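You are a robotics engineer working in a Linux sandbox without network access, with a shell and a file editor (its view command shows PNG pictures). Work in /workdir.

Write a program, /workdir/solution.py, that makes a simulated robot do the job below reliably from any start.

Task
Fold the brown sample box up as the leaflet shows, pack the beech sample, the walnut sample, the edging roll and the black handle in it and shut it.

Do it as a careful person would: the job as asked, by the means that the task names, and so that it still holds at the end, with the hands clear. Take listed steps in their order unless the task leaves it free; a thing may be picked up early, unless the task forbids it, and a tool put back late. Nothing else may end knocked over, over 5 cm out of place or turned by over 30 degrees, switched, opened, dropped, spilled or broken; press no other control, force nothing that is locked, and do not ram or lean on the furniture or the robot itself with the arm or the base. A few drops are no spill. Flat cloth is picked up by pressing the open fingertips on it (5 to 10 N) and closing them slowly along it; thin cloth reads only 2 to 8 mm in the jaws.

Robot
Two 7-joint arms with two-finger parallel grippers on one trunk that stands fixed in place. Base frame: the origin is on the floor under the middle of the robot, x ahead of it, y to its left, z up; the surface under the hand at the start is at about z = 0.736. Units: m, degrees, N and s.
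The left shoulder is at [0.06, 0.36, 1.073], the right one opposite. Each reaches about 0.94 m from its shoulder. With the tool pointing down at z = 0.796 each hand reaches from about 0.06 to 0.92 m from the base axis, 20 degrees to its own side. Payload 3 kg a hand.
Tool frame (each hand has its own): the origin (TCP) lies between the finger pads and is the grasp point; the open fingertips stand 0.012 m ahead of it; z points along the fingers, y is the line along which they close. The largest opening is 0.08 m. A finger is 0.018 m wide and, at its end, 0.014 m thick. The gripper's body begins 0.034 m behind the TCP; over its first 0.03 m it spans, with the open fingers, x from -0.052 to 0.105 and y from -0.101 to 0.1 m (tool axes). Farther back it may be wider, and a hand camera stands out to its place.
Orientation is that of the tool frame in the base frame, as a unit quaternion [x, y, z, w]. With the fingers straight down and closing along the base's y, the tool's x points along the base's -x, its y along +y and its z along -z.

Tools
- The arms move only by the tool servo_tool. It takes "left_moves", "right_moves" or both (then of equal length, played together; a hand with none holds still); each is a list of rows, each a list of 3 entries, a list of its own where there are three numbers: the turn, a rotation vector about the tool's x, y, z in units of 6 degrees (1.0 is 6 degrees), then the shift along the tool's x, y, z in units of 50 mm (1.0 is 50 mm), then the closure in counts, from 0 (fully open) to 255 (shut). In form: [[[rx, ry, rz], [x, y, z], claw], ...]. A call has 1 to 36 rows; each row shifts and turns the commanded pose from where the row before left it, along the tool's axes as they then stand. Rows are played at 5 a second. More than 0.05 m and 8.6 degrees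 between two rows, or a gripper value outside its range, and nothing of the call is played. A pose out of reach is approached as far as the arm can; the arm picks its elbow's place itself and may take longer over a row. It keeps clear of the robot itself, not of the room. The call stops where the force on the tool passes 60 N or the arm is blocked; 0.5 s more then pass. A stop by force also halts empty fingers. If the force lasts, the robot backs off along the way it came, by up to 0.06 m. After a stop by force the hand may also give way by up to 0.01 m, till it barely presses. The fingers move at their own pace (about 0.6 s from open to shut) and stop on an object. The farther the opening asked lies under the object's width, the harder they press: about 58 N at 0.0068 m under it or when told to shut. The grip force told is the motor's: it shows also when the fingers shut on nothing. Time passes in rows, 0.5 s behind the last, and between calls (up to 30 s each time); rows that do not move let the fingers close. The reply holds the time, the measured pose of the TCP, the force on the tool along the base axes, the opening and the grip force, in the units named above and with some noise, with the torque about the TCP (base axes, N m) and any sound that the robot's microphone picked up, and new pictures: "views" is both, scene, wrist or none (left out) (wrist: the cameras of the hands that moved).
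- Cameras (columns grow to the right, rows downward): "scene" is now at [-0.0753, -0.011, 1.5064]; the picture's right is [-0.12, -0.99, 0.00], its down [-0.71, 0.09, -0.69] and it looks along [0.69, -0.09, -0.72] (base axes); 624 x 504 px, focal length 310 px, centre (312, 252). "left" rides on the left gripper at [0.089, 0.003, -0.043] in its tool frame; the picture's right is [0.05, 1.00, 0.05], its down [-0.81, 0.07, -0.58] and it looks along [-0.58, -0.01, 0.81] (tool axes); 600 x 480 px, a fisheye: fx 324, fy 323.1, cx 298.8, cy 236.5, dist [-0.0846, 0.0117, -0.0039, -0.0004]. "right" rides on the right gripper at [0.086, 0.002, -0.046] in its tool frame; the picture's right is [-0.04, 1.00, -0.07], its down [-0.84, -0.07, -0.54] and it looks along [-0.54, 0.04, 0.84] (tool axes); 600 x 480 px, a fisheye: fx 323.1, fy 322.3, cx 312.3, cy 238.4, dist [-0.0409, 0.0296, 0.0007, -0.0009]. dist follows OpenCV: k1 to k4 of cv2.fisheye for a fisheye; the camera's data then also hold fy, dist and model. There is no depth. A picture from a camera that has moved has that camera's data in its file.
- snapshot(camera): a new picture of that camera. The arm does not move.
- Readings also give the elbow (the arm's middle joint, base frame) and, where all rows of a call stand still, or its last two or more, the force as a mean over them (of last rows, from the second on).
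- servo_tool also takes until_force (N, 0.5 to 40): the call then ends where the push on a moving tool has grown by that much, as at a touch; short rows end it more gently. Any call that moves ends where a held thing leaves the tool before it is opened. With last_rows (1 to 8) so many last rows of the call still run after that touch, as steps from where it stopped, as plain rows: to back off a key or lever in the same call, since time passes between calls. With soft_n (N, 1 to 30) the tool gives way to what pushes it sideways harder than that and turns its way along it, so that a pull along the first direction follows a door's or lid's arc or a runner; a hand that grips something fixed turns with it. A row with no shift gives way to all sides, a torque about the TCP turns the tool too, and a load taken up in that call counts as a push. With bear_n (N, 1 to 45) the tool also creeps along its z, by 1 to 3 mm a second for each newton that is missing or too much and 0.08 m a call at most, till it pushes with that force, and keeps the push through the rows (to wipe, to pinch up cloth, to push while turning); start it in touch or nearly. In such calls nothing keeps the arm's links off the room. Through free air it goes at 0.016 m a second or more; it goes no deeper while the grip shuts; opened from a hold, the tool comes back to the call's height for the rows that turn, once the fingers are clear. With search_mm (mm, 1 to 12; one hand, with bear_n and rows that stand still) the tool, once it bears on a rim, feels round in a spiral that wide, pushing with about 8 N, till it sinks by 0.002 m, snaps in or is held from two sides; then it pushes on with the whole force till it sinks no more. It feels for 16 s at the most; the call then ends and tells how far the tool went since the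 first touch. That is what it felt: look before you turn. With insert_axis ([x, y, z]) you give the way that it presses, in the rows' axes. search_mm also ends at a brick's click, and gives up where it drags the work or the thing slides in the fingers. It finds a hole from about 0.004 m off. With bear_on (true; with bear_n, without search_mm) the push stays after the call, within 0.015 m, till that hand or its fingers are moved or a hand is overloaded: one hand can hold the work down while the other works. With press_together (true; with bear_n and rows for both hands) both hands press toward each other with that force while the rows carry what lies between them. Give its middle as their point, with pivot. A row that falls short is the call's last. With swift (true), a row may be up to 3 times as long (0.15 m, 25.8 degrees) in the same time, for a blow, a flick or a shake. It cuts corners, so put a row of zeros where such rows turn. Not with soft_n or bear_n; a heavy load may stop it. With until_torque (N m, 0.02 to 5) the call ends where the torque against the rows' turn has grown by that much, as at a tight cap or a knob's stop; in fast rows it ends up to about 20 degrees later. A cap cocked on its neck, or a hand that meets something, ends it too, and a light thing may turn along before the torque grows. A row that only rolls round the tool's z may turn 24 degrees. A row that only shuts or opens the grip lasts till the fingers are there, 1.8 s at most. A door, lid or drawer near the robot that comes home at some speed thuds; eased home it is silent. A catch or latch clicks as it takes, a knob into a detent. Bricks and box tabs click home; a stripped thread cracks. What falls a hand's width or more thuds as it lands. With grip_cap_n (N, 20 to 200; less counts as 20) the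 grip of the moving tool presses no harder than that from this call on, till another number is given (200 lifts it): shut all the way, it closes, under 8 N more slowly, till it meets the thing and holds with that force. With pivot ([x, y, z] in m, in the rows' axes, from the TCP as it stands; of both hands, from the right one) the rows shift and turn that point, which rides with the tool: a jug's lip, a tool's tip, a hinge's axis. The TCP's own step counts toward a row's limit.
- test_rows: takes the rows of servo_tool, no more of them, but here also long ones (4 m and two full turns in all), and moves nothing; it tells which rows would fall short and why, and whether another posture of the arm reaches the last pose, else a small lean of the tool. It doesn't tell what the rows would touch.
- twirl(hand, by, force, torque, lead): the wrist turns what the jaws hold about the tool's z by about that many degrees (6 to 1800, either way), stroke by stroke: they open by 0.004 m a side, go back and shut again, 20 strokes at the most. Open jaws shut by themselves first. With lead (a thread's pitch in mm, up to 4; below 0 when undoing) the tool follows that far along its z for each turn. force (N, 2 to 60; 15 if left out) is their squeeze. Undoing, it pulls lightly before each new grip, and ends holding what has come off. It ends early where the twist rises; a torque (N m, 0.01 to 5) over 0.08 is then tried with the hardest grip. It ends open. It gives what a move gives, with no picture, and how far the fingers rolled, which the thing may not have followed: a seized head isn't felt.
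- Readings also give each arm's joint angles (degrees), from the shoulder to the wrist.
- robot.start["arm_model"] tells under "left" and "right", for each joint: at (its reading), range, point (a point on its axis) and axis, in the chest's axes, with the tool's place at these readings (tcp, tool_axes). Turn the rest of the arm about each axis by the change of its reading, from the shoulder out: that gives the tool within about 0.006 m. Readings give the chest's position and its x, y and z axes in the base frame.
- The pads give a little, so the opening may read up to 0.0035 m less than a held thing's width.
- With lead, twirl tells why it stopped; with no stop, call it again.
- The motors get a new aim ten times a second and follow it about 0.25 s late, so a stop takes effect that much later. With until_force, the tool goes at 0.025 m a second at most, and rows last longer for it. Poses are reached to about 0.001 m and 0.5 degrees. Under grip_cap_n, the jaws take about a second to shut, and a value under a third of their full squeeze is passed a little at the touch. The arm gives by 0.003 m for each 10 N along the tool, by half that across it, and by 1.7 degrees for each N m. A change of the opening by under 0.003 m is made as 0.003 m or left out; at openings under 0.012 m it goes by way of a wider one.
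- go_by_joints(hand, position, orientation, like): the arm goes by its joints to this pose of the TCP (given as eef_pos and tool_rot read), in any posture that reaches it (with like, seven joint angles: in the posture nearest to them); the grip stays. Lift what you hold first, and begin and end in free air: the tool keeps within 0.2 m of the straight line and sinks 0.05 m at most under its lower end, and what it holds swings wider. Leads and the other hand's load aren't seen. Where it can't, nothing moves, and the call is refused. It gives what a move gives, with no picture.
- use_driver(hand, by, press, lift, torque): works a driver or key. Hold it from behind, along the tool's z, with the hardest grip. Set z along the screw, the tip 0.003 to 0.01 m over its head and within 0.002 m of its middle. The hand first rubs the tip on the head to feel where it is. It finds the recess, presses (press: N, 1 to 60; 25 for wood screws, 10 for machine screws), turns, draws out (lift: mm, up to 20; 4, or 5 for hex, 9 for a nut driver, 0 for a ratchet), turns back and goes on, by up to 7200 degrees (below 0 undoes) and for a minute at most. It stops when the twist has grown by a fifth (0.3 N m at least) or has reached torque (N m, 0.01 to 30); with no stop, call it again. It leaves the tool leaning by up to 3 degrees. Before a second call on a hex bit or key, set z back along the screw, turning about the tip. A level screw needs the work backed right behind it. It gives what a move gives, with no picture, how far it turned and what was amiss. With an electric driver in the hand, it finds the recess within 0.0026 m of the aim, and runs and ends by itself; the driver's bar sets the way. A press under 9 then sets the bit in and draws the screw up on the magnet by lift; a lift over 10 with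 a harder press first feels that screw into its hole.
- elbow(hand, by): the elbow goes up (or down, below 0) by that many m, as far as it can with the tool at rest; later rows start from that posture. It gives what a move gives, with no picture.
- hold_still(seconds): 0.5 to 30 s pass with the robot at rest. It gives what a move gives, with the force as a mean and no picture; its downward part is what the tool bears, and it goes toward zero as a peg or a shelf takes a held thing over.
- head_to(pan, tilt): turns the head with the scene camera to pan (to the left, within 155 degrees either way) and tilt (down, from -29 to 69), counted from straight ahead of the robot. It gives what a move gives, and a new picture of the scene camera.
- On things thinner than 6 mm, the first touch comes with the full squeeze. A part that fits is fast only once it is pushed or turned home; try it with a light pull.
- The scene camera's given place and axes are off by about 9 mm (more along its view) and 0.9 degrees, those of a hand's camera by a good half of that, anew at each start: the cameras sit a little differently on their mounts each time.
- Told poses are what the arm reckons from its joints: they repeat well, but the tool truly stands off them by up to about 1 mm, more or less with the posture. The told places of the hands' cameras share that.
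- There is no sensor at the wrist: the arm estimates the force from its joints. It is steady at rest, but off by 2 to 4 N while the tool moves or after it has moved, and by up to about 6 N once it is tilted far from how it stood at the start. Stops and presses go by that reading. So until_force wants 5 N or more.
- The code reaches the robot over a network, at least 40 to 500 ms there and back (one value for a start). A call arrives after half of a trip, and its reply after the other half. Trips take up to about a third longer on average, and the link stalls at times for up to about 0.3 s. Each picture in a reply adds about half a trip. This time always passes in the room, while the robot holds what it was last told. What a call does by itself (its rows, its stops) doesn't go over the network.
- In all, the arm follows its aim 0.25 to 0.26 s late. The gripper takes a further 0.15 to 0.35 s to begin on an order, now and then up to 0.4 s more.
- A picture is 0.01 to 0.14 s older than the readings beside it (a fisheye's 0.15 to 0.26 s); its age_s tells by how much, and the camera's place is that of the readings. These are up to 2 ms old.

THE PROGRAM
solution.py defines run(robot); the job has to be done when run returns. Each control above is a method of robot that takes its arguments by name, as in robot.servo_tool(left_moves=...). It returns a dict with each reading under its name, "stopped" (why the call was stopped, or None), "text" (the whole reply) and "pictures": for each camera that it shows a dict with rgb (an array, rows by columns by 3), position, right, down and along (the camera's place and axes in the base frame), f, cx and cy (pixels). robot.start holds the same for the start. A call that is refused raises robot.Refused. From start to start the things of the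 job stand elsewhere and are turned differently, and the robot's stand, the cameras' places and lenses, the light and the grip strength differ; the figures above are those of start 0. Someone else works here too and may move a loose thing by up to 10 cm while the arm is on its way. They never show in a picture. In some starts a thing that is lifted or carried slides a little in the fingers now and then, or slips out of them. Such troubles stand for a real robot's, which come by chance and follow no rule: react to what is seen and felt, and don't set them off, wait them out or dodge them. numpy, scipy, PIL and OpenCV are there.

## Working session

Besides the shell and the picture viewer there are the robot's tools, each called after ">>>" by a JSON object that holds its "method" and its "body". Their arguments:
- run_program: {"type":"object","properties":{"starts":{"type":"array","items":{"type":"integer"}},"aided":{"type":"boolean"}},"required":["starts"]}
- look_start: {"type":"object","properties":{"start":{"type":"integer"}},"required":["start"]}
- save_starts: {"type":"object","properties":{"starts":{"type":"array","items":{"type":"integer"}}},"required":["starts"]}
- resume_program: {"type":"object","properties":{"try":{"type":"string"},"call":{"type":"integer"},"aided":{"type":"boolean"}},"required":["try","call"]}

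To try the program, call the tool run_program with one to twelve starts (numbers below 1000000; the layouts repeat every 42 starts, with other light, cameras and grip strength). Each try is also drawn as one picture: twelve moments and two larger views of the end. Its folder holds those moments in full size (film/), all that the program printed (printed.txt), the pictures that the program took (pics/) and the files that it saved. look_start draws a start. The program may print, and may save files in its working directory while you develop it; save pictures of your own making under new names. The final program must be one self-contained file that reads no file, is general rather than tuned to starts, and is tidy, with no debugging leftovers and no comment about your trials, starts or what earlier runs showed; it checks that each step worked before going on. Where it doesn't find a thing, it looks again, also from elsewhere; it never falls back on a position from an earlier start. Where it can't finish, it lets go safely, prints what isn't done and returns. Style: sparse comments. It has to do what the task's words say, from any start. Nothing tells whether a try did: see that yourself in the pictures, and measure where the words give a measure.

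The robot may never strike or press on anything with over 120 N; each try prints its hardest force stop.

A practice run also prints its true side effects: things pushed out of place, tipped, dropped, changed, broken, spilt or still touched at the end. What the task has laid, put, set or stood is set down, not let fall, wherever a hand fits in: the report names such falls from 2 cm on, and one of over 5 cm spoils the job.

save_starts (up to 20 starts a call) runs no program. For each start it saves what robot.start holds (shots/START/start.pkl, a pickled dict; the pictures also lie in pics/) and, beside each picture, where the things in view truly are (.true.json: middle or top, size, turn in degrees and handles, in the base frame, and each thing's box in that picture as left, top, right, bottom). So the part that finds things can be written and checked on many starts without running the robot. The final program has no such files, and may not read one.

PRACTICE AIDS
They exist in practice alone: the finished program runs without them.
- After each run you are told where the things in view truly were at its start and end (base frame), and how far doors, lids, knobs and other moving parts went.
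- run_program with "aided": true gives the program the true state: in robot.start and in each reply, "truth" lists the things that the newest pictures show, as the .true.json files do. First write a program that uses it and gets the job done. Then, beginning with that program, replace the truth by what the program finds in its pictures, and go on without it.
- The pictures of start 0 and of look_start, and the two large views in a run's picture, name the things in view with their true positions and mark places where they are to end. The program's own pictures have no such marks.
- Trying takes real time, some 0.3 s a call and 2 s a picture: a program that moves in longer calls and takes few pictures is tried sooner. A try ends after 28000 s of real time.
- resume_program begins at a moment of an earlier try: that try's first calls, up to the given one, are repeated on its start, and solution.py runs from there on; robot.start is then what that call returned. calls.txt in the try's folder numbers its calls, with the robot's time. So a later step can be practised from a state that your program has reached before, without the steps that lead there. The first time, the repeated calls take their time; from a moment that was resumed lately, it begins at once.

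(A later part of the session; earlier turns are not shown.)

```bash
cd /workdir && ls && ls src dev && wc -l src/* && cat src/f_job.py
```

```text
__pycache__
dev
lib.py
pics
runs
shots
solution.py
src
start0
steps.py
dev:
a.png
b.png
build
c.png
ck
d
dry.py
ed.py
final
kin.py
lay.py
lib_v1.py
lk.py
m.png
m.py
opt.py
p
plot.py
q
s.py
sides1.py
slots.py
solution_058.py
src_v052
stands.pkl
steps_v1.py
t
t_drag.py
tr.py
v1.py
v10.py
v11.py
v12.py
v13.py
v14.py
v2.py
v3.py
v4.py
v5.py
v6.py
v7.py
v8.py
v9.py
x
x_cling.py
x_cling2.py
x_head.py
x_sq.py

src:
a_robot.py
b_model.py
c_vision.py
d_items.py
e_place.py
f_job.py
z_dev.py
  247 src/a_robot.py
   95 src/b_model.py
  286 src/c_vision.py
   89 src/d_items.py
  192 src/e_place.py
  685 src/f_job.py
  157 src/z_dev.py
 1751 total


SIDES_PLACE, FRONT_PLACE, WINGS_PLACE, LID_PLACE = (540, 110, 100), (500, 140, 128), (660, 100, 100), (550, 70, 10)
SLOTS = {'beech sample': (-16, 40, 274), 'walnut sample': (10, -28, 285),
         'edging roll': (51, 22, 207), 'black handle': (-53, -20, 282)}
AJAR = {'back': 78, 'lid': 52, 'flap': 58}
SPRUNG_FRONT = {'front': 48, 'top': 55, 'inner': 45}
DWELL = 7


def lid_point(back, lid, along, inward=0.0):
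    (cb, sb), (c, s) = cs(back), cs(back + lid)
    return np.array([0, END_Y + WALL * cb + along * c - inward * s, CARD / 2 + WALL * sb + along * s + inward * c])


class Job(Workplace):
    # Holding and moving the box

    def hold(self, hand, spot, R, against=(0, 0), force=33, level=CARD):
        free = hand.force
        self.touch(hand, spot, R, level=level)
        hand.shift(-force / 3 * UP, step=4)
        felt = self.box[:3, :3].T @ hand.force
        deeper = np.clip((force - felt[2] + free[2]) / 2.5, -3, 19 - hand.give[2])
        self.shift(hand, (*(felt[:2] + 3 * np.array(against)) / 3.5, -deeper), step=3)

    def pinch(self, s, y, azimuth, lean=0, z=30):
        hand, R = self.hands[s], down(azimuth, lean)
        hand.move(self.at((s * 90, y, 80), R, 50), self.at((s * 90, y, 62), R, 50), step=20)
        self.require(hand.lower(*self.at((s * 88, y, z), R)), 'the fingers did not pass the side wall')
        hand.move(self.at((s * SIDE_X, y, z), R, 25))
        hand.grip(0, grip_cap_n=30, may_stop=True)
        self.require(1 < hand.gap < 6, 'the side wall is not between the fingers')

    def let_go(self, hand, height=90):
        hand.grip(50, may_stop=True)
        self.rise(hand, height)

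    def carry(self, place):
        hand, first, last = self.right, self.box, self.on_bench(*place)
        grasp = inverse(first) @ hand.aim
        count = 1 + int(max(abs(place[2] - self.yaw) / 4, np.linalg.norm(last[:3, 3] - first[:3, 3]) / 15))
        hand.move(*[(pose(UP) @ blend(first, last, k / count) @ grasp, None) for k in range(1, count + 1)],
                  may_stop=True)
        reached = hand.aim @ inverse(grasp)
        self.box = self.on_bench(*reached[:2, 3], heading(reached))

    def place_box(self, place):
        right, goal = self.right, self.on_bench(*place)
        for _ in range(4):
            if np.linalg.norm(self.box[:3, 3] - goal[:3, 3]) < 20 and abs(self.yaw - place[2]) < 5:
                return
            azimuth, y = (90, 30) if min(self.yaw, place[2]) > 75 else (270, -30)
            y, lean = (y, 10) if place is SIDES_PLACE else (0, 0)
            self.rest(self.left)
            right.travel(*self.at((-70, y, 130), down(azimuth, lean), 80))
            self.look(right)
            self.pinch(-1, y, azimuth, lean)
            if self.folds['side', 1] < 45:
                self.carry(self.first_place())
            self.carry(place)
            self.let_go(right)
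            right.travel(*self.at((-50, y, 130), down(azimuth), 80))
            self.look(right)
        raise Failed('the box could not be moved into place')

    def first_place(self):
        return (np.interp(self.yaw, (60, 100, 145), (580, 540, 500)),
                np.interp(self.yaw, (20, 70, 110, 145), (150, 110, 110, 130)), self.yaw)

    def front_place(self):
        """Where the front wall is folded, drawn back if the left hand would meet the leaflet's stand."""
        x, y, yaw = FRONT_PLACE
        T = self.on_bench(x, y, yaw) @ pose((-18, -209, 13), rx(20) @ down(0), TIP)
        return x - max(0, 15 - self.stand.distance(apply(T, BODY_POINTS))), y, yaw

    def first_fold(self):
        """Where along the first side the right hand works and how it is turned; where and how the left holds."""
        if self.yaw > 90:
            return 50, 90, (55, -22), down(-30, 15)
        if self.yaw > 40:
            return -50, 90 if self.yaw > 75 else 270, (55, 28), down(30, 15)
        return -50, 270, (52, 68), down(60, 15)

    def slide_blank(self):
        """Draws the blank nearer under the fingertips if the first fold is out of reach."""
        left = self.left
        for _ in range(10):
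            self.hover(left, apply(self.box, (0, 30, 0)), 180, 150)
            self.look(left)
            along, azimuth, spot, R = self.first_fold()
            side = self.hinge(('side', -1), along, azimuth)
            holds = [self.at((*spot, z), R)[0] for z in (0, 130)]
            if (left.reaches(*holds) and self.right.reaches(side(65, 0)[0], side(0, 0)[0], side(-45, 0, 15)[0])
                    and self.stand.distance(apply(holds[0], BODY_POINTS)) > 8):
                return
            way = self.on_bench(*self.first_place())[:3, 3] - self.box[:3, 3]
            self.hold(left, (0, 30), down(180 - self.yaw, 10), force=22)
            left.shift(way * min(1, 60 / np.linalg.norm(way)), step=4)
            self.rise(left, 40)
        raise Failed('the blank lies out of reach')

    # Folding

    def hinge(self, name, along, azimuth):
        """Gives waypoints for the shut fingers' inner edge: (out from the crease, up, roll outward)."""
        _, crease, direction, _ = PANELS[name]
        frame = pose((crease[0] or along, crease[1] or along, 0), rz(direction))
        tip = (0, -14 * np.sign(cs(azimuth - direction)[1]), 12)
        R = down(azimuth - direction)
        return lambda out, up, roll=0: (self.box @ frame @ pose((out, 0, up), ry(roll) @ R, tip), 0)

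    def lever(self, hand, name, spot, width, squeeze):
        """Lifts a flat panel's edge by the friction of a fingertip pressed against it."""
        outward = self.box[:3, :3] @ rz(PANELS[name][2])[:, 0]
        hand.move(spot(width + 10, 25), spot(width + 10, 8), step=25)
        hand.move(spot(width + 10, -2), step=1.2)
        bench = self.height(hand)
        hand.move(spot(width + 10, bench + 0.7), spot(width + 7, bench + 0.7), step=1.5)
        free, reach = hand.force @ outward, width - 2
        for _ in range(6):
            hand.move(spot(reach, bench + 0.6), step=3)
            give = hand.give @ outward
            pressed = (give + (hand.force @ outward - free) / 3.4) / 2
            if pressed > squeeze:
                break
            reach = max(width - 16, reach - squeeze - 0.9 + max(pressed, 0))
        crease, radius = reach + give - width, width - give

        def arc(angle, extra=0):
            c, s = cs(angle)
            return spot(crease + (radius + extra) * c + CARD * s, bench - 1.2 + (radius + extra) * s, 0.15 * angle)

        hand.move(*[arc(angle) for angle in range(6, 49, 6)], *[arc(48)] * 12)
        hand.move(arc(36, 2), arc(26, 6), spot(crease + width + 6, 12, 8))
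        self.box = pose(np.clip(crease, -5, 5) * outward) @ self.box

    def fold_over(self, hand, spot, width, top):
        """Pushes a lifted panel on to the angle `top` and keeps it there while the crease sets."""
        def push(angle):
            c, s = cs(angle)
            roll = np.interp(angle, (20, 50, 95, 125, 160), (14, 22, 26, 24, 17))
            return spot((width - 10) * c + 1.5 * s, 1.5 + (width - 10) * s - 1.5 * c, roll)

        hand.move(spot(width + 4, 6, 10), spot(width - 6, 7, 12), *map(push, np.linspace(20, top - 12, 9)), step=6)
        hand.move(push(top), step=3)
        self.rig.wait(DWELL)
        hand.move(*map(push, np.linspace(top, top / 2, 5)), step=10)
        hand.move(spot(40, 40, 25), spot(45, 80, 10), spot(42, 110, 10))

    def stand_up(self, hand, name, along, azimuth, width, top, least):
        middle = self.hinge(name, along / 5 if name[0] == 'side' else along, azimuth)
        spot = self.hinge(name, along, azimuth)
        hand.travel(*spot(width + 10, 110))
        if self.folds[name]:
            self.measure_fold(self.view(hand), name)
        for squeeze in (3.5, 4.5):
            if self.folds[name] < 22:
                self.lever(hand, name, middle, width, squeeze)
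            self.folds[name] = 0.57 * top
            self.fold_over(hand, spot, width, top)
            if self.measure_fold(self.view(hand), name) > least:
                return
        raise Failed('a panel does not stand up')

    def fold_side(self, s):
        if s < 0:
            self.slide_blank()
            along, azimuth, spot, R = self.first_fold()
        else:
            self.place_box(SIDES_PLACE)
            along, azimuth, spot, R = -52, 90, (-40, 35), down(150)
        holder = self.hands[-s]
        holder.travel(*self.at((*spot, 130), R, 80))
        self.look(holder)
        self.hold(holder, spot, R, (s, 0))
        self.stand_up(self.hands[s], ('side', s), along, azimuth, WALL, 161, 78)
        self.folds['ear', s, 1] = self.folds['ear', s, -1] = -26
        self.shift(self.hands[s], (s * 60, 0, 0))
        self.rise(holder, 100)

    def fold_ear(self, s, e):
        hand, outward, top = self.hands[s], np.array([0.0, e, 0.0]), 153 + 3 * e
        c, sn = cs(86)
        upward, inward = np.array([s * c, 0, sn]), np.array([-s * sn, 0, c])

        def push(angle, up, roll, jaw, off=0, radius=43):
            c, sn = cs(angle)
            behind = 1.5 + off + 7 * abs(c) + 9 * abs(sn)
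            point = (s * SIDE_X, e * EAR_Y, 1.5) + up * upward + radius * (c * outward + sn * inward)
            return self.at(point + behind * (sn * outward - c * inward), ry(s * roll) @ down(90), jaw,
                           (0, -s * (jaw / 2 + 7), 12))

        def over(angle, up=25):
            return push(angle, up, 5, 52, radius=40)

        self.place_box(SIDES_PLACE)
        self.part_hands()
        self.rig.move({other: other.route(*self.at((side * 160, side * s * e * 90, 120), down(90), 50))
                       for side, other in self.hands.items()})
        self.left.settle()
        self.right.settle()
        self.look(self.hands[s * e])
        self.pinch(-s, -e * 45, 90)
        hand.move(push(-30, 85, 19, 0, 10), push(-30, 21, 19, 0, 10), step=20)
        hand.move(*[push(angle, 21, 19, 0) for angle in range(-30, 81, 10)])
        hand.move(push(88, 24, 8, 0), push(88, 24, 6, 26), *[push(88, 24, 5, 52)] * 2)
        hand.move(*map(over, np.linspace(100, top, 6)))
        self.rig.wait(DWELL)
        hand.move(*map(over, np.linspace(top, 60, 6)), over(60, 100))
        self.folds['ear', s, e] = 90
        self.let_go(self.hands[-s])
        self.part_hands()
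        self.shift(self.hands[-s], (-s * 130, 0, 0))
        hand.move(self.at((s * 50, 10 + 35 * e, 130), down(90), 80))
        self.look(hand, ('side', s), ('ear', s, e))
        self.require(self.folds['ear', s, e] > 70, 'the ear does not stay in')

    def part_hands(self):
        paths = {}
        for s, hand in self.hands.items():
            way = max(0, 170 - s * apply(inverse(self.box), hand.aim[:3, 3])[0])
            paths[hand] = [(pose(s * way * self.box[:3, 0]) @ hand.aim, None)]
        self.rig.move(paths)

    def astride(self, y, z, roll, width, jaw=None):
        """The left fingers either side of the front wall, the outer one's tip at y and z."""
        return self.at((30, y, z), rx(roll) @ down(0), width if jaw is None else jaw, (0, width / 2, 12))

    def raise_front(self):
        """Lifts the box to get the left fingers under the front panels, then rolls these over the ears."""
        left, right = self.left, self.right
        holding = right.aim

        def outer(x, y, z, roll, jaw):
            return self.at((x, y, z), rx(roll) @ down(0), jaw, (0, -jaw / 2 - 14, 12))

        def lift(by):
            return pose(self.box[:3, :3] @ (0.08 * max(by, 0), 0, by)) @ holding, None

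        def wall(angle):
            radius, (c, s) = np.interp(angle, (15, 40, 60, 90), (93, 91, 91, 92)), cs(angle)
            return outer(np.interp(angle, (30, 90), (-18, 30)), -END_Y - radius * c, radius * s,
                         min(30, 0.4 * angle + 17), np.interp(angle, (45, 85), (0, 44)))

        def rim(angle):
            c, s = cs(angle)
            return outer(30, -83 + 42 * s - 1.5 * c, 50.4 + 42 * c + 1.5 * s, 30, 44)

        self.rig.move({left: [outer(-18, -195, 60, 20, 0), outer(-18, -195, 13, 20, 0)], right: [lift(0), lift(40)]},
                      step=15)
        left.move(outer(-18, -178, 13, 20, 0), step=5)
        self.rig.move({left: [outer(-18, -173, 22, 22, 0)], right: [lift(-4)]}, step=5)
        self.require(right.give[2] < 12, 'the box slid in the fingers')
        left.move(*map(wall, range(15, 86, 5)))
        left.move(*map(rim, range(6, 61, 6)))

    def lock_front(self):
        """Squeezes the inner wall against the ears and presses its tabs into their slots. True if they click."""
        left, clicks = self.left, self.rig.clicks
        for step in ((-88, 38, 30, 44), (-86, 32, 26, 44), (-86, 30, 18, 44), (-86, 28, 10, 39), (-85, 26, 0, 34),
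                     (-84, 20, 0, 28), (-84, 7, -3, 28), (-83, 11, -3, 28)):
            left.move(self.astride(*step), step=6, swing=4, grip_cap_n=200)
            if left.give[2] > 9:
                return False
        for _ in range(16):
            left.move(*[self.astride(-83, 11, -1, width, 0) for width in np.linspace(left.gap - 8, 10, 8)],
                      may_stop=True)
            self.rig.wait(3)
            if left.gap < 10.2:
                break
            left.move(self.astride(-83, 11, -1, left.gap + 6), may_stop=True)
        if not 4 < left.gap < 10.2:
            return False
        left.move(*[self.astride(-83, 10, 0, 10, 0)] * 3, grip_cap_n=20, may_stop=True)
        for z in (0, -4, -7, -10):
            left.move(self.astride(-83, z, 0, 10, 0), step=1.5, may_stop=True)
            if left.force[2] > 38:
                break
        self.rig.wait(2)
        left.grip(40, may_stop=True)
        self.rise(left, 80)
        self.hold(left, (15, -113), down(0), level=WALL + CARD)
        self.rig.wait(1)
        self.rise(left, 80)
        return self.rig.clicks > clicks

    def fold_front(self):
        left, right = self.left, self.right
        self.place_box(self.front_place())
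        right.travel(*self.at((-80, 45, 110), down(90, 20)))
        self.pinch(-1, 45, 90, 20)
        left.travel(*self.at((40, -200, 120), down(0), 80))
        self.look(left)
        if self.folds['front']:
            left.move(*[self.astride(y, z, 30, 44) for y, z in ((-180, 100), (-180, 44), (-97, 44))], step=8)
        else:
            self.raise_front()
        if not self.lock_front():
< truncated lines 377-465 >
...   def grasps(self, name, leans):
        """Yields (cost, pose in the item's frame, opening, width) for the ways to take an item."""
        length, width, height = self.items[name].size
        sides = [(0, width), (180, width)] + [(90, length), (270, length)] * bool(any(leans) and length < 70)
        skews = (0, 20, -20, 40, -40)[:1 if not any(leans) else 5 if name == 'black handle' else 3]
        ways = [(side + skew, (span + 18 * abs(cs(skew)[1])) / cs(skew)[0], abs(skew) / 2 + (span - width) / 2)
                for (side, span), skew in product(sides, skews)]
        if name == 'edging roll':
            ways = [(azimuth, width, 0) for azimuth in range(0, 360, 20)]
        for (azimuth, span, cost), lean, spare in product(ways, leans, (30, 14)):
            for short in (0, 10) if lean < -20 and name != 'edging roll' else (0,):
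                grasp = pose((0, 0, 0.36 * height), down(azimuth, lean), (9 * np.sign(lean), 0, 12))
                grasp[:2, 3] -= apply(grasp, (0, 0, 6))[:2] + short * np.array(cs(90 * round(azimuth / 90)))
                yield cost + abs(lean) / 2 + (spare < 20) * 4 + short, grasp, min(80, span + spare)

    def best_grasp(self, hand, name, leans=(0,)):
        item, options = self.items[name], []
        for cost, grasp, jaw in self.grasps(name, leans):
            T = item.frame @ grasp
            room = clearance(apply(T, gripper_points(jaw)), self.obstacles(name))
            twist = abs(wrap(heading(T) - hand.mid_azimuth))
            if room > 1 and twist < 140:
                options.append((cost + 2 * max(0, 12 - room) + twist / 40, grasp, jaw))
        for _, grasp, jaw in sorted(options, key=lambda option: option[0]):
            if hand.reaches(item.frame @ grasp, self.above(item.frame @ grasp)):
                return grasp, jaw
        return None

    @staticmethod
    def above(T):
        return pose(30 * UP) @ T @ pose((0, 0, -70))

    def work_zone(self):
        """Distance map (5 mm cells from x = 0, y = -700) to all that the box and the fingers will sweep."""
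        outline = np.array([(*corner, 0) for panel in PANELS.values() for corner in panel[3]])
        stops = [self.box] + [self.on_bench(*place) for place in
                              (self.first_place(), SIDES_PLACE, self.front_place(), WINGS_PLACE, LID_PLACE)]
        along = self.first_fold()[0]
        shapes = [apply(stops[0], [(-175, along - 12, 0), (-175, along + 12, 0), (0, along, 0)]),
                  apply(stops[4], [(-163, 193, 0), (-163, 217, 0), (0, 205, 0)])]
        for leg, (first, last) in enumerate(zip(stops, stops[1:])):
            shape = outline if leg < 3 else np.maximum(outline, (-200, -85, 0))
            shapes += [apply(blend(first, last, share), shape) for share in np.linspace(0, 1, 16)]
        free = np.ones((280, 240), np.uint8)
        for shape in shapes:
            cv2.fillConvexPoly(free, cv2.convexHull(np.round((shape[:, :2] + (0, 700)) / 5).astype(np.int32)), 0)
        distance = 5 * cv2.distanceTransform(free, cv2.DIST_L2, 5)
        return lambda points: map_coordinates(distance, [(points[:, 1] + 700) / 5, points[:, 0] / 5], order=1).min()

    def parking(self, hand, name, grasp, zone):
        item, options = self.items[name], []
        rightmost = min([-185] + [other.place[1] for other in self.items.values()])
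        fingers = apply(grasp, gripper_points(min(80, item.size[0] + 12)))
        twist = heading(grasp)
        for x in range(440, 790, 20):
            for y in np.arange(-80, rightmost - 1, -15):
                for azimuth in 180 - hand.side * np.arange(0, 226 if hand is self.left else 181, 45):
                    spot = Block(self.on_bench(x, y, azimuth - twist), item.size)
                    points = spot.points()
                    if zone(points) < 22:
                        continue
                    room = min(clearance(points, self.obstacles(name)) - 8,
                               clearance(apply(spot.frame, fingers), self.obstacles(name)))
                    if room > 4:
                        way = np.linalg.norm(spot.place - item.place)
                        turned = abs(azimuth - wrap(heading(item.frame @ grasp), hand.mid_azimuth))
                        options.append((way + turned / 3 + 6 * max(0, 30 - room), spot))
        for _, spot in sorted(options, key=lambda option: option[0]):
            upright = pose(spot.place + (25, 0, 0), down(250), TIP)
            if hand.reaches(spot.frame @ grasp) and self.right.reaches(upright):
                return spot
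        return None

    def pick(self, hand, name, leans=(0,)):
        """Takes an item, looking at it from above and once more from close by. Gives the grasp."""
        for _ in range(6):
            plan = self.best_grasp(hand, name, leans)
            self.require(plan, f'the {name} cannot be reached')
            before = self.items[name]
            self.rest(self.hands[-hand.side])
            self.rise(hand, 110)
            hand.travel(self.above(before.frame @ plan[0]), 80)
            self.find_item(hand, name)
            plan = self.best_grasp(hand, name, leans)
            if not plan or np.linalg.norm(self.above(self.items[name].frame @ plan[0])[:3, 3] - hand.aim[:3, 3]) > 60:
                continue
            item, (grasp, jaw) = self.items[name], plan
            T = item.frame @ grasp
            hand.move(*hand.route(self.above(T)), (T @ pose((0, 0, -26)), None), step=20)
            if self.sees_item(hand, name) and np.linalg.norm(self.items[name].place - item.place) < 9:
                self.items[name] = item
                hand.grip(jaw)
                if hand.lower(T):
                    hand.grip(0, grip_cap_n=30, may_stop=True)
                    if hand.gap > 4:
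                        hand.picked_at = T
                        return grasp
                    hand.grip(jaw)
            hand.move((self.above(T), None))
        raise Failed(f'the {name} could not be taken')

    def put(self, hand, T, lift):
        """Carries what the hand holds at that height over the bench and sets it down at T."""
        hand.move((pose(UP * (hand.picked_at[2, 3] + lift - hand.aim[2, 3])) @ hand.aim, None), step=15)
        hand.move(*hand.route(pose(UP * (hand.aim[2, 3] - T[2, 3])) @ T), step=25)
        self.require(hand.gap > 4, 'the item slipped from the fingers')
        hand.move((pose(22 * UP) @ T, None), step=12)
        self.release(hand, T)
        self.rise(hand, 100)

    def release(self, hand, T):
        """Sets the item down, then shuts the jaws just above it: one that clings to a pad is felt and wiped off."""
        for wipe in (0, 3, 4, 4, 4, 4):
            hand.lower(pose(-0.5 * UP) @ T)
            hand.grip(min(80, hand.gap + 9), may_stop=True)
            clear = pose(18 * UP) @ hand.aim
            if wipe:
                hand.lower(pose(-wipe * UP) @ hand.aim)
            hand.move((clear, None), (clear, None), step=9)
            hand.grip(0, may_stop=True)
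            if hand.gap < 4:
                hand.picked_at = None
                return
        raise Failed('the item clings to the fingers')

    def clear_bench(self, names=ITEMS):
        """Sets aside what lies in the way of the folding or too far off for an upright grasp."""
        zone, leans = self.work_zone(), (0, 12, 18, -15, -25, -35, -42)

        def can_move(hand, name):
            plan = self.best_grasp(hand, name, leans)
            return plan and self.parking(hand, name, plan[0], zone)

        for _ in range(8):
            todo = [name for name in names if not self.best_grasp(self.right, name)
                    or self.folds['front'] < 45 and zone(self.items[name].points()) < 12]
            hand, name = next((job for job in product((self.right, self.left), todo) if can_move(*job)), (None, None))
            if name is None:
                break
            grasp = self.pick(hand, name, leans)
            spot = self.parking(hand, name, grasp, zone)
            self.require(spot, f'there is no room for the {name}')
            self.put(hand, spot.frame @ grasp, 68 if self.folds['front'] > 45 else 32)
            self.items[name] = spot
            hand.grip(80)
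            self.find_item(hand, name)
        self.require(not todo, 'there is no room to fold the box')
        self.rest(self.right)

    def room_in_box(self, name):
        """How far an item keeps from the back wall and from where the wings and the flap will be."""
        item = self.items[name]
        points = circle(item.place, item.size[0] / 2) if name == 'edging roll' else item.points()
        return np.min((80, 73) - np.abs(apply(inverse(self.box), points)[:, :2] - (0, 5)))

    def pack(self, name):
        hand = self.right
        self.place_box(LID_PLACE)
        if not self.best_grasp(hand, name):
            if self.room_in_box(name) > -10:
                return
            self.clear_bench([name])
        grasp = self.pick(hand, name)
        x, y, azimuth = SLOTS[name]
        spot = self.box @ pose((x, y, CARD), rz(azimuth - heading(grasp)))
        self.put(hand, spot @ grasp, 68)
        self.items[name] = Block(spot, self.items[name].size)
        hand.travel(*self.at((0, 10, 130), down(270), 80))
        self.look(hand)
        self.find_item(hand, name)
        self.require(self.room_in_box(name) > -2, f'the {name} does not lie clear inside the box')

    # Shutting

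    def shut(self):
        left, right = self.left, self.right

        def cradle(angle):
            """The open left jaws astride the lid's crease: one finger on the back wall, one on the lid."""
            c, s = cs(180 - angle)
            roll = 180 - angle + np.degrees(np.arcsin((12.3 * c - 1.5 * s) / 80))
            return self.at((0, END_Y + 1.5, 40), rx(-roll) @ down(180), 80, (0, 40, 12))

        def tuck(angle, flap, radius=31, off=1.5):
            c, s = cs(flap)
            point = lid_point(90, angle - 90, FLAP_Y - LID_Y) + (0, radius * c + off * s, radius * s - off * c)
            return self.at(point, down(270, 25), 0, (-9, 0, 12))

        if self.folds['lid'] < 10:
            self.place_box(LID_PLACE)
        right.travel(*self.at((0, -130, 130), down(270, 40), 60))
        self.hold(right, (0, -79), down(270, 40), force=12, level=WALL + CARD)
        left.settle()
        self.folds.update(AJAR)
        left.move(self.at((0, 340, 110), rx(-45) @ down(180), 0),
                  *[self.lid_swing(back, np.interp(back, (40, 80), (0, 80))) for back in range(25, 91, 5)])
        left.move(*[self.behind_lid(90, lid, 58, 84, 80) for lid in range(5, 31, 5)])
        left.move(*map(cradle, (125, 130, 135, 139)), step=6)
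        self.rig.wait(3)
        self.shift(right, (0, 0, 8))
        right.move(self.at((0, -150, 90), down(270, 35), 0), self.at((0, -150, 165), down(270, 25)))
        left.move(*map(cradle, (144, 150, 157)), step=4)
        right.move(tuck(147, 200, off=12), tuck(157, 200, off=12), step=12)
        right.move(*[tuck(157, flap) for flap in (210, 220, 230, 240, 250, 258, 266)], step=4)
        for angle, flap, radius in ((160, 269, 31), (163, 271, 29), (166, 272, 22), (169, 272, 15)):
            self.rig.move({left: [cradle(angle)], right: [tuck(angle, flap, radius)]}, step=3)
            self.require(left.give[2] < 5, 'the lid jams')
        self.shift(right, (0, -30, 15))
        left.move(cradle(175), cradle(180), step=3)
        self.rig.wait(DWELL)
        self.shift(left, (0, 10, 25))
        self.rest(left)
        right.travel(*self.at((0, -110, 130), down(270, 10), 80))
        self.rig.wait(5)
        self.require(self.is_shut(right), 'the lid does not stay shut')
        self.rest(right)

    def is_shut(self, hand):
        """Whether the lid lies level and hides all that is in the box."""
        self.folds.update(back=90, lid=90, flap=90)
        view = self.look(hand)
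        self.measure_fold(view, 'lid', range(72, 96))
        face = view.project(apply(self.box, shell((-70, 70), (-55, -12), (WALL, WALL + CARD), 1.5)))
        if np.linalg.norm(sample(smooth(view.contours.field, 2), face), axis=1).mean() > 0.07:
            self.folds.update(AJAR)
        return self.folds['lid'] > 86

    # The whole job

    def stand_back(self):
        """Sets down what is held, lets go of the box and takes both hands away."""
        for hand in sorted((self.left, self.right), key=self.height, reverse=True):
            with suppress(Failed):
                if hand.picked_at is not None and hand.gap > 4:
                    self.put(hand, hand.picked_at, max(25, hand.aim[2, 3] - hand.picked_at[2, 3]))
            hand.picked_at = None
            with suppress(Failed):
                if hand.gap > hand.jaw + 1.5:
                    hand.grip(min(80, hand.gap + 25), may_stop=True)
                hand.move((hand.aim @ pose((0, 0, -50)), None), step=15)
            with suppress(Failed):
                self.rest(hand)
            hand.settle()

    def find_box_again(self):
        if self.stand is None:
            return
        try:
            self.hover(self.right, self.box[:3, 3], 250, 230)
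            self.look(self.right)
        except Failed:
            self.rest(self.right)
            self.find_box()
            self.hover(self.right, self.box[:3, 3], 250, 230)
            self.look(self.right)
        self.rest(self.right)

    def steps(self):
        yield 'finding the things', self.survey
        yield 'making room', self.clear_bench
        for s in (-1, 1):
            yield 'folding the sides', partial(self.fold_side, s)
        for s, e in ((-1, -1), (1, 1), (-1, 1), (1, -1)):
            yield 'folding the ears', partial(self.fold_ear, s, e)
        yield 'folding the front wall', self.fold_front
        for s in (-1, 1):
            yield 'folding the lid wings', partial(self.fold_wing, s)
        yield 'folding the lid flap', self.fold_flap
        yield 'folding the back wall', self.fold_back
        for name in SLOTS:
            yield f'packing the {name}', partial(self.pack, name)
        yield 'shutting the box', self.shut

    def attempt(self, step):
        """Tries a step up to five times. Gives what went wrong last, or None once it has worked."""
        problem = None
        for _ in range(5):
            try:
                if problem:
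                    self.find_box_again()
                step()
                return None
            except (Failed, ValueError) as failure:
                problem = str(failure)
                self.stand_back()
        return problem


def run(robot):
    job = Job(robot)
    steps = list(job.steps())
    for index, (name, step) in enumerate(steps):
        problem = job.attempt(step)
        if problem:
            remaining = dict.fromkeys(title for title, _ in steps[index:])
            print(f'Stopped while {name}: {problem}. Not done: {", ".join(remaining)}.')
            return
    print('The box is folded, packed and shut.')
```

View /workdir/runs/079_start153/film.png

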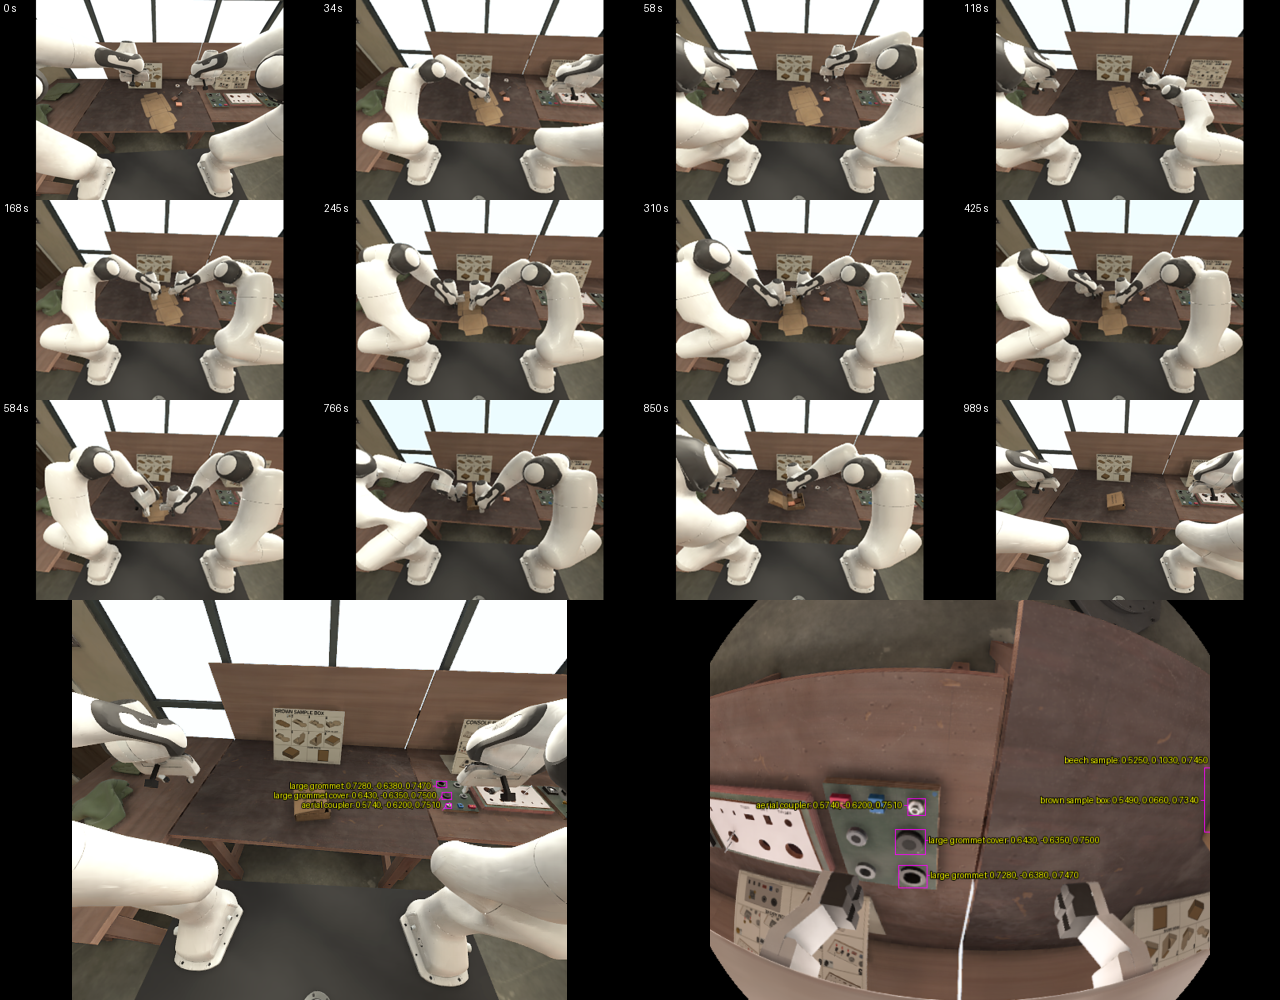

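```bash
cd /workdir && sed -n 255,370p src/f_job.py
```

```text
        left.move(*map(wall, range(15, 86, 5)))
        left.move(*map(rim, range(6, 61, 6)))

    def lock_front(self):
        """Squeezes the inner wall against the ears and presses its tabs into their slots. True if they click."""
        left, clicks = self.left, self.rig.clicks
        for step in ((-88, 38, 30, 44), (-86, 32, 26, 44), (-86, 30, 18, 44), (-86, 28, 10, 39), (-85, 26, 0, 34),
                     (-84, 20, 0, 28), (-84, 7, -3, 28), (-83, 11, -3, 28)):
            left.move(self.astride(*step), step=6, swing=4, grip_cap_n=200)
            if left.give[2] > 9:
                return False
        for _ in range(16):
            left.move(*[self.astride(-83, 11, -1, width, 0) for width in np.linspace(left.gap - 8, 10, 8)],
                      may_stop=True)
            self.rig.wait(3)
            if left.gap < 10.2:
                break
            left.move(self.astride(-83, 11, -1, left.gap + 6), may_stop=True)
        if not 4 < left.gap < 10.2:
            return False
        left.move(*[self.astride(-83, 10, 0, 10, 0)] * 3, grip_cap_n=20, may_stop=True)
        for z in (0, -4, -7, -10):
            left.move(self.astride(-83, z, 0, 10, 0), step=1.5, may_stop=True)
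            if left.force[2] > 38:
                break
        self.rig.wait(2)
        left.grip(40, may_stop=True)
        self.rise(left, 80)
        self.hold(left, (15, -113), down(0), level=WALL + CARD)
        self.rig.wait(1)
        self.rise(left, 80)
        return self.rig.clicks > clicks

    def fold_front(self):
        left, right = self.left, self.right
        self.place_box(self.front_place())
        right.travel(*self.at((-80, 45, 110), down(90, 20)))
        self.pinch(-1, 45, 90, 20)
        left.travel(*self.at((40, -200, 120), down(0), 80))
        self.look(left)
        if self.folds['front']:
            left.move(*[self.astride(y, z, 30, 44) for y, z in ((-180, 100), (-180, 44), (-97, 44))], step=8)
        else:
            self.raise_front()
        if not self.lock_front():
            if left.gap > 4:
                self.folds.update(SPRUNG_FRONT)
            left.grip(70, may_stop=True)
            self.rise(left)
            raise Failed('the tabs did not click home')
        self.folds.update({name: 90 for wall in ('front', ('side', 1), ('side', -1)) for name in carried_by(wall)})
        left.move(self.astride(-83, 130, 0, 10, 80))
        self.look(left)
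        self.rest(left)
        self.let_go(right)

    def fold_wing(self, s):
        holder = self.hands[-s]
        spot, R = ((68, 200), down(0, 18)) if s < 0 else ((-45, 165), down(180, 15))
        self.place_box(WINGS_PLACE)
        self.part_hands()
        holder.travel(*self.at((*spot, 130), R, 80))
        self.look(holder)
        self.hold(holder, spot, R, (s, 0))
        self.stand_up(self.hands[s], ('wing', s), 240 + 5 * s, 90, 42.1, 158, 80)
        self.shift(self.hands[s], (s * 60, 0, 0))
        self.rise(holder)

    def fold_flap(self):
        left, right = self.left, self.right
        self.place_box(LID_PLACE)
        right.travel(*self.at((0, 150, 130), down(270), 80))
        self.look(right)
        self.hold(right, (0, 145), down(270, 10), (0, 1))
        self.stand_up(left, 'flap', 0, 180, 41.9, 102, 40)
        self.shift(left, (0, 60, 20))
        self.rise(right)

    def behind_lid(self, back, lid, roll, along, jaw=0):
        """The left fingers under the lid: by their shanks while it is low, then by their tips."""
        R = rx(-roll) @ down(180)
        if back + lid + roll < 90:
            point = lid_point(back, lid, 155, -1.5) + (155 - along) * R[:, 2]
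        else:
            point = lid_point(back, lid, along, -1.5)
        return self.at(point, R, jaw, (0, -13 - jaw / 2, 12))

    def lid_swing(self, back, jaw=0):
        return self.behind_lid(back, 0, np.interp(back, (25, 40), (50, 58)),
                               np.interp(back, (25, 45, 90), (140, 120, 85)), jaw)

    def fold_back(self):
        left, right = self.left, self.right
        self.place_box(LID_PLACE)
        right.travel(*self.at((-70, -20, 130), down(270), 80))
        self.look(right)
        self.pinch(-1, -40, 270, z=33)
        holding, edge = right.aim, apply(self.box, (0, -83, 0))

        def tipped(angle, waypoint):
            return pose(edge, turn(angle * self.box[:3, 0]), edge) @ waypoint[0], waypoint[1]

        def under(angle, back, lid, along):
            return tipped(angle, self.behind_lid(back, lid, 58 + angle, along))

        self.rig.move({right: [tipped(angle, (holding, None)) for angle in range(4, 29, 4)],
                       left: [self.at((0, 330, 120), rx(-58) @ down(180), 0)]})
        left.move(under(28, -14, 0, 170), under(28, -14, 0, 140), under(28, -3, 0, 138), step=15)
        shares = np.linspace(0, 1, 9)[1:]
        self.rig.move({right: [tipped(28 - 28 * u, (holding, None)) for u in shares],
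                       left: [under(28 - 28 * u, 43 * u - 3, 8 * u, 138 - 18 * u) for u in shares]}, step=5)
        self.require(right.give[2] < 8, 'the box slid in the fingers')
        right.shift(-3 * UP)
        left.move(*[self.behind_lid(back, 8, 58, np.interp(back, (40, 85), (120, 85))) for back in range(45, 91, 5)])
        self.rig.wait(DWELL)
        left.move(*map(self.lid_swing, range(90, 24, -5)))
```

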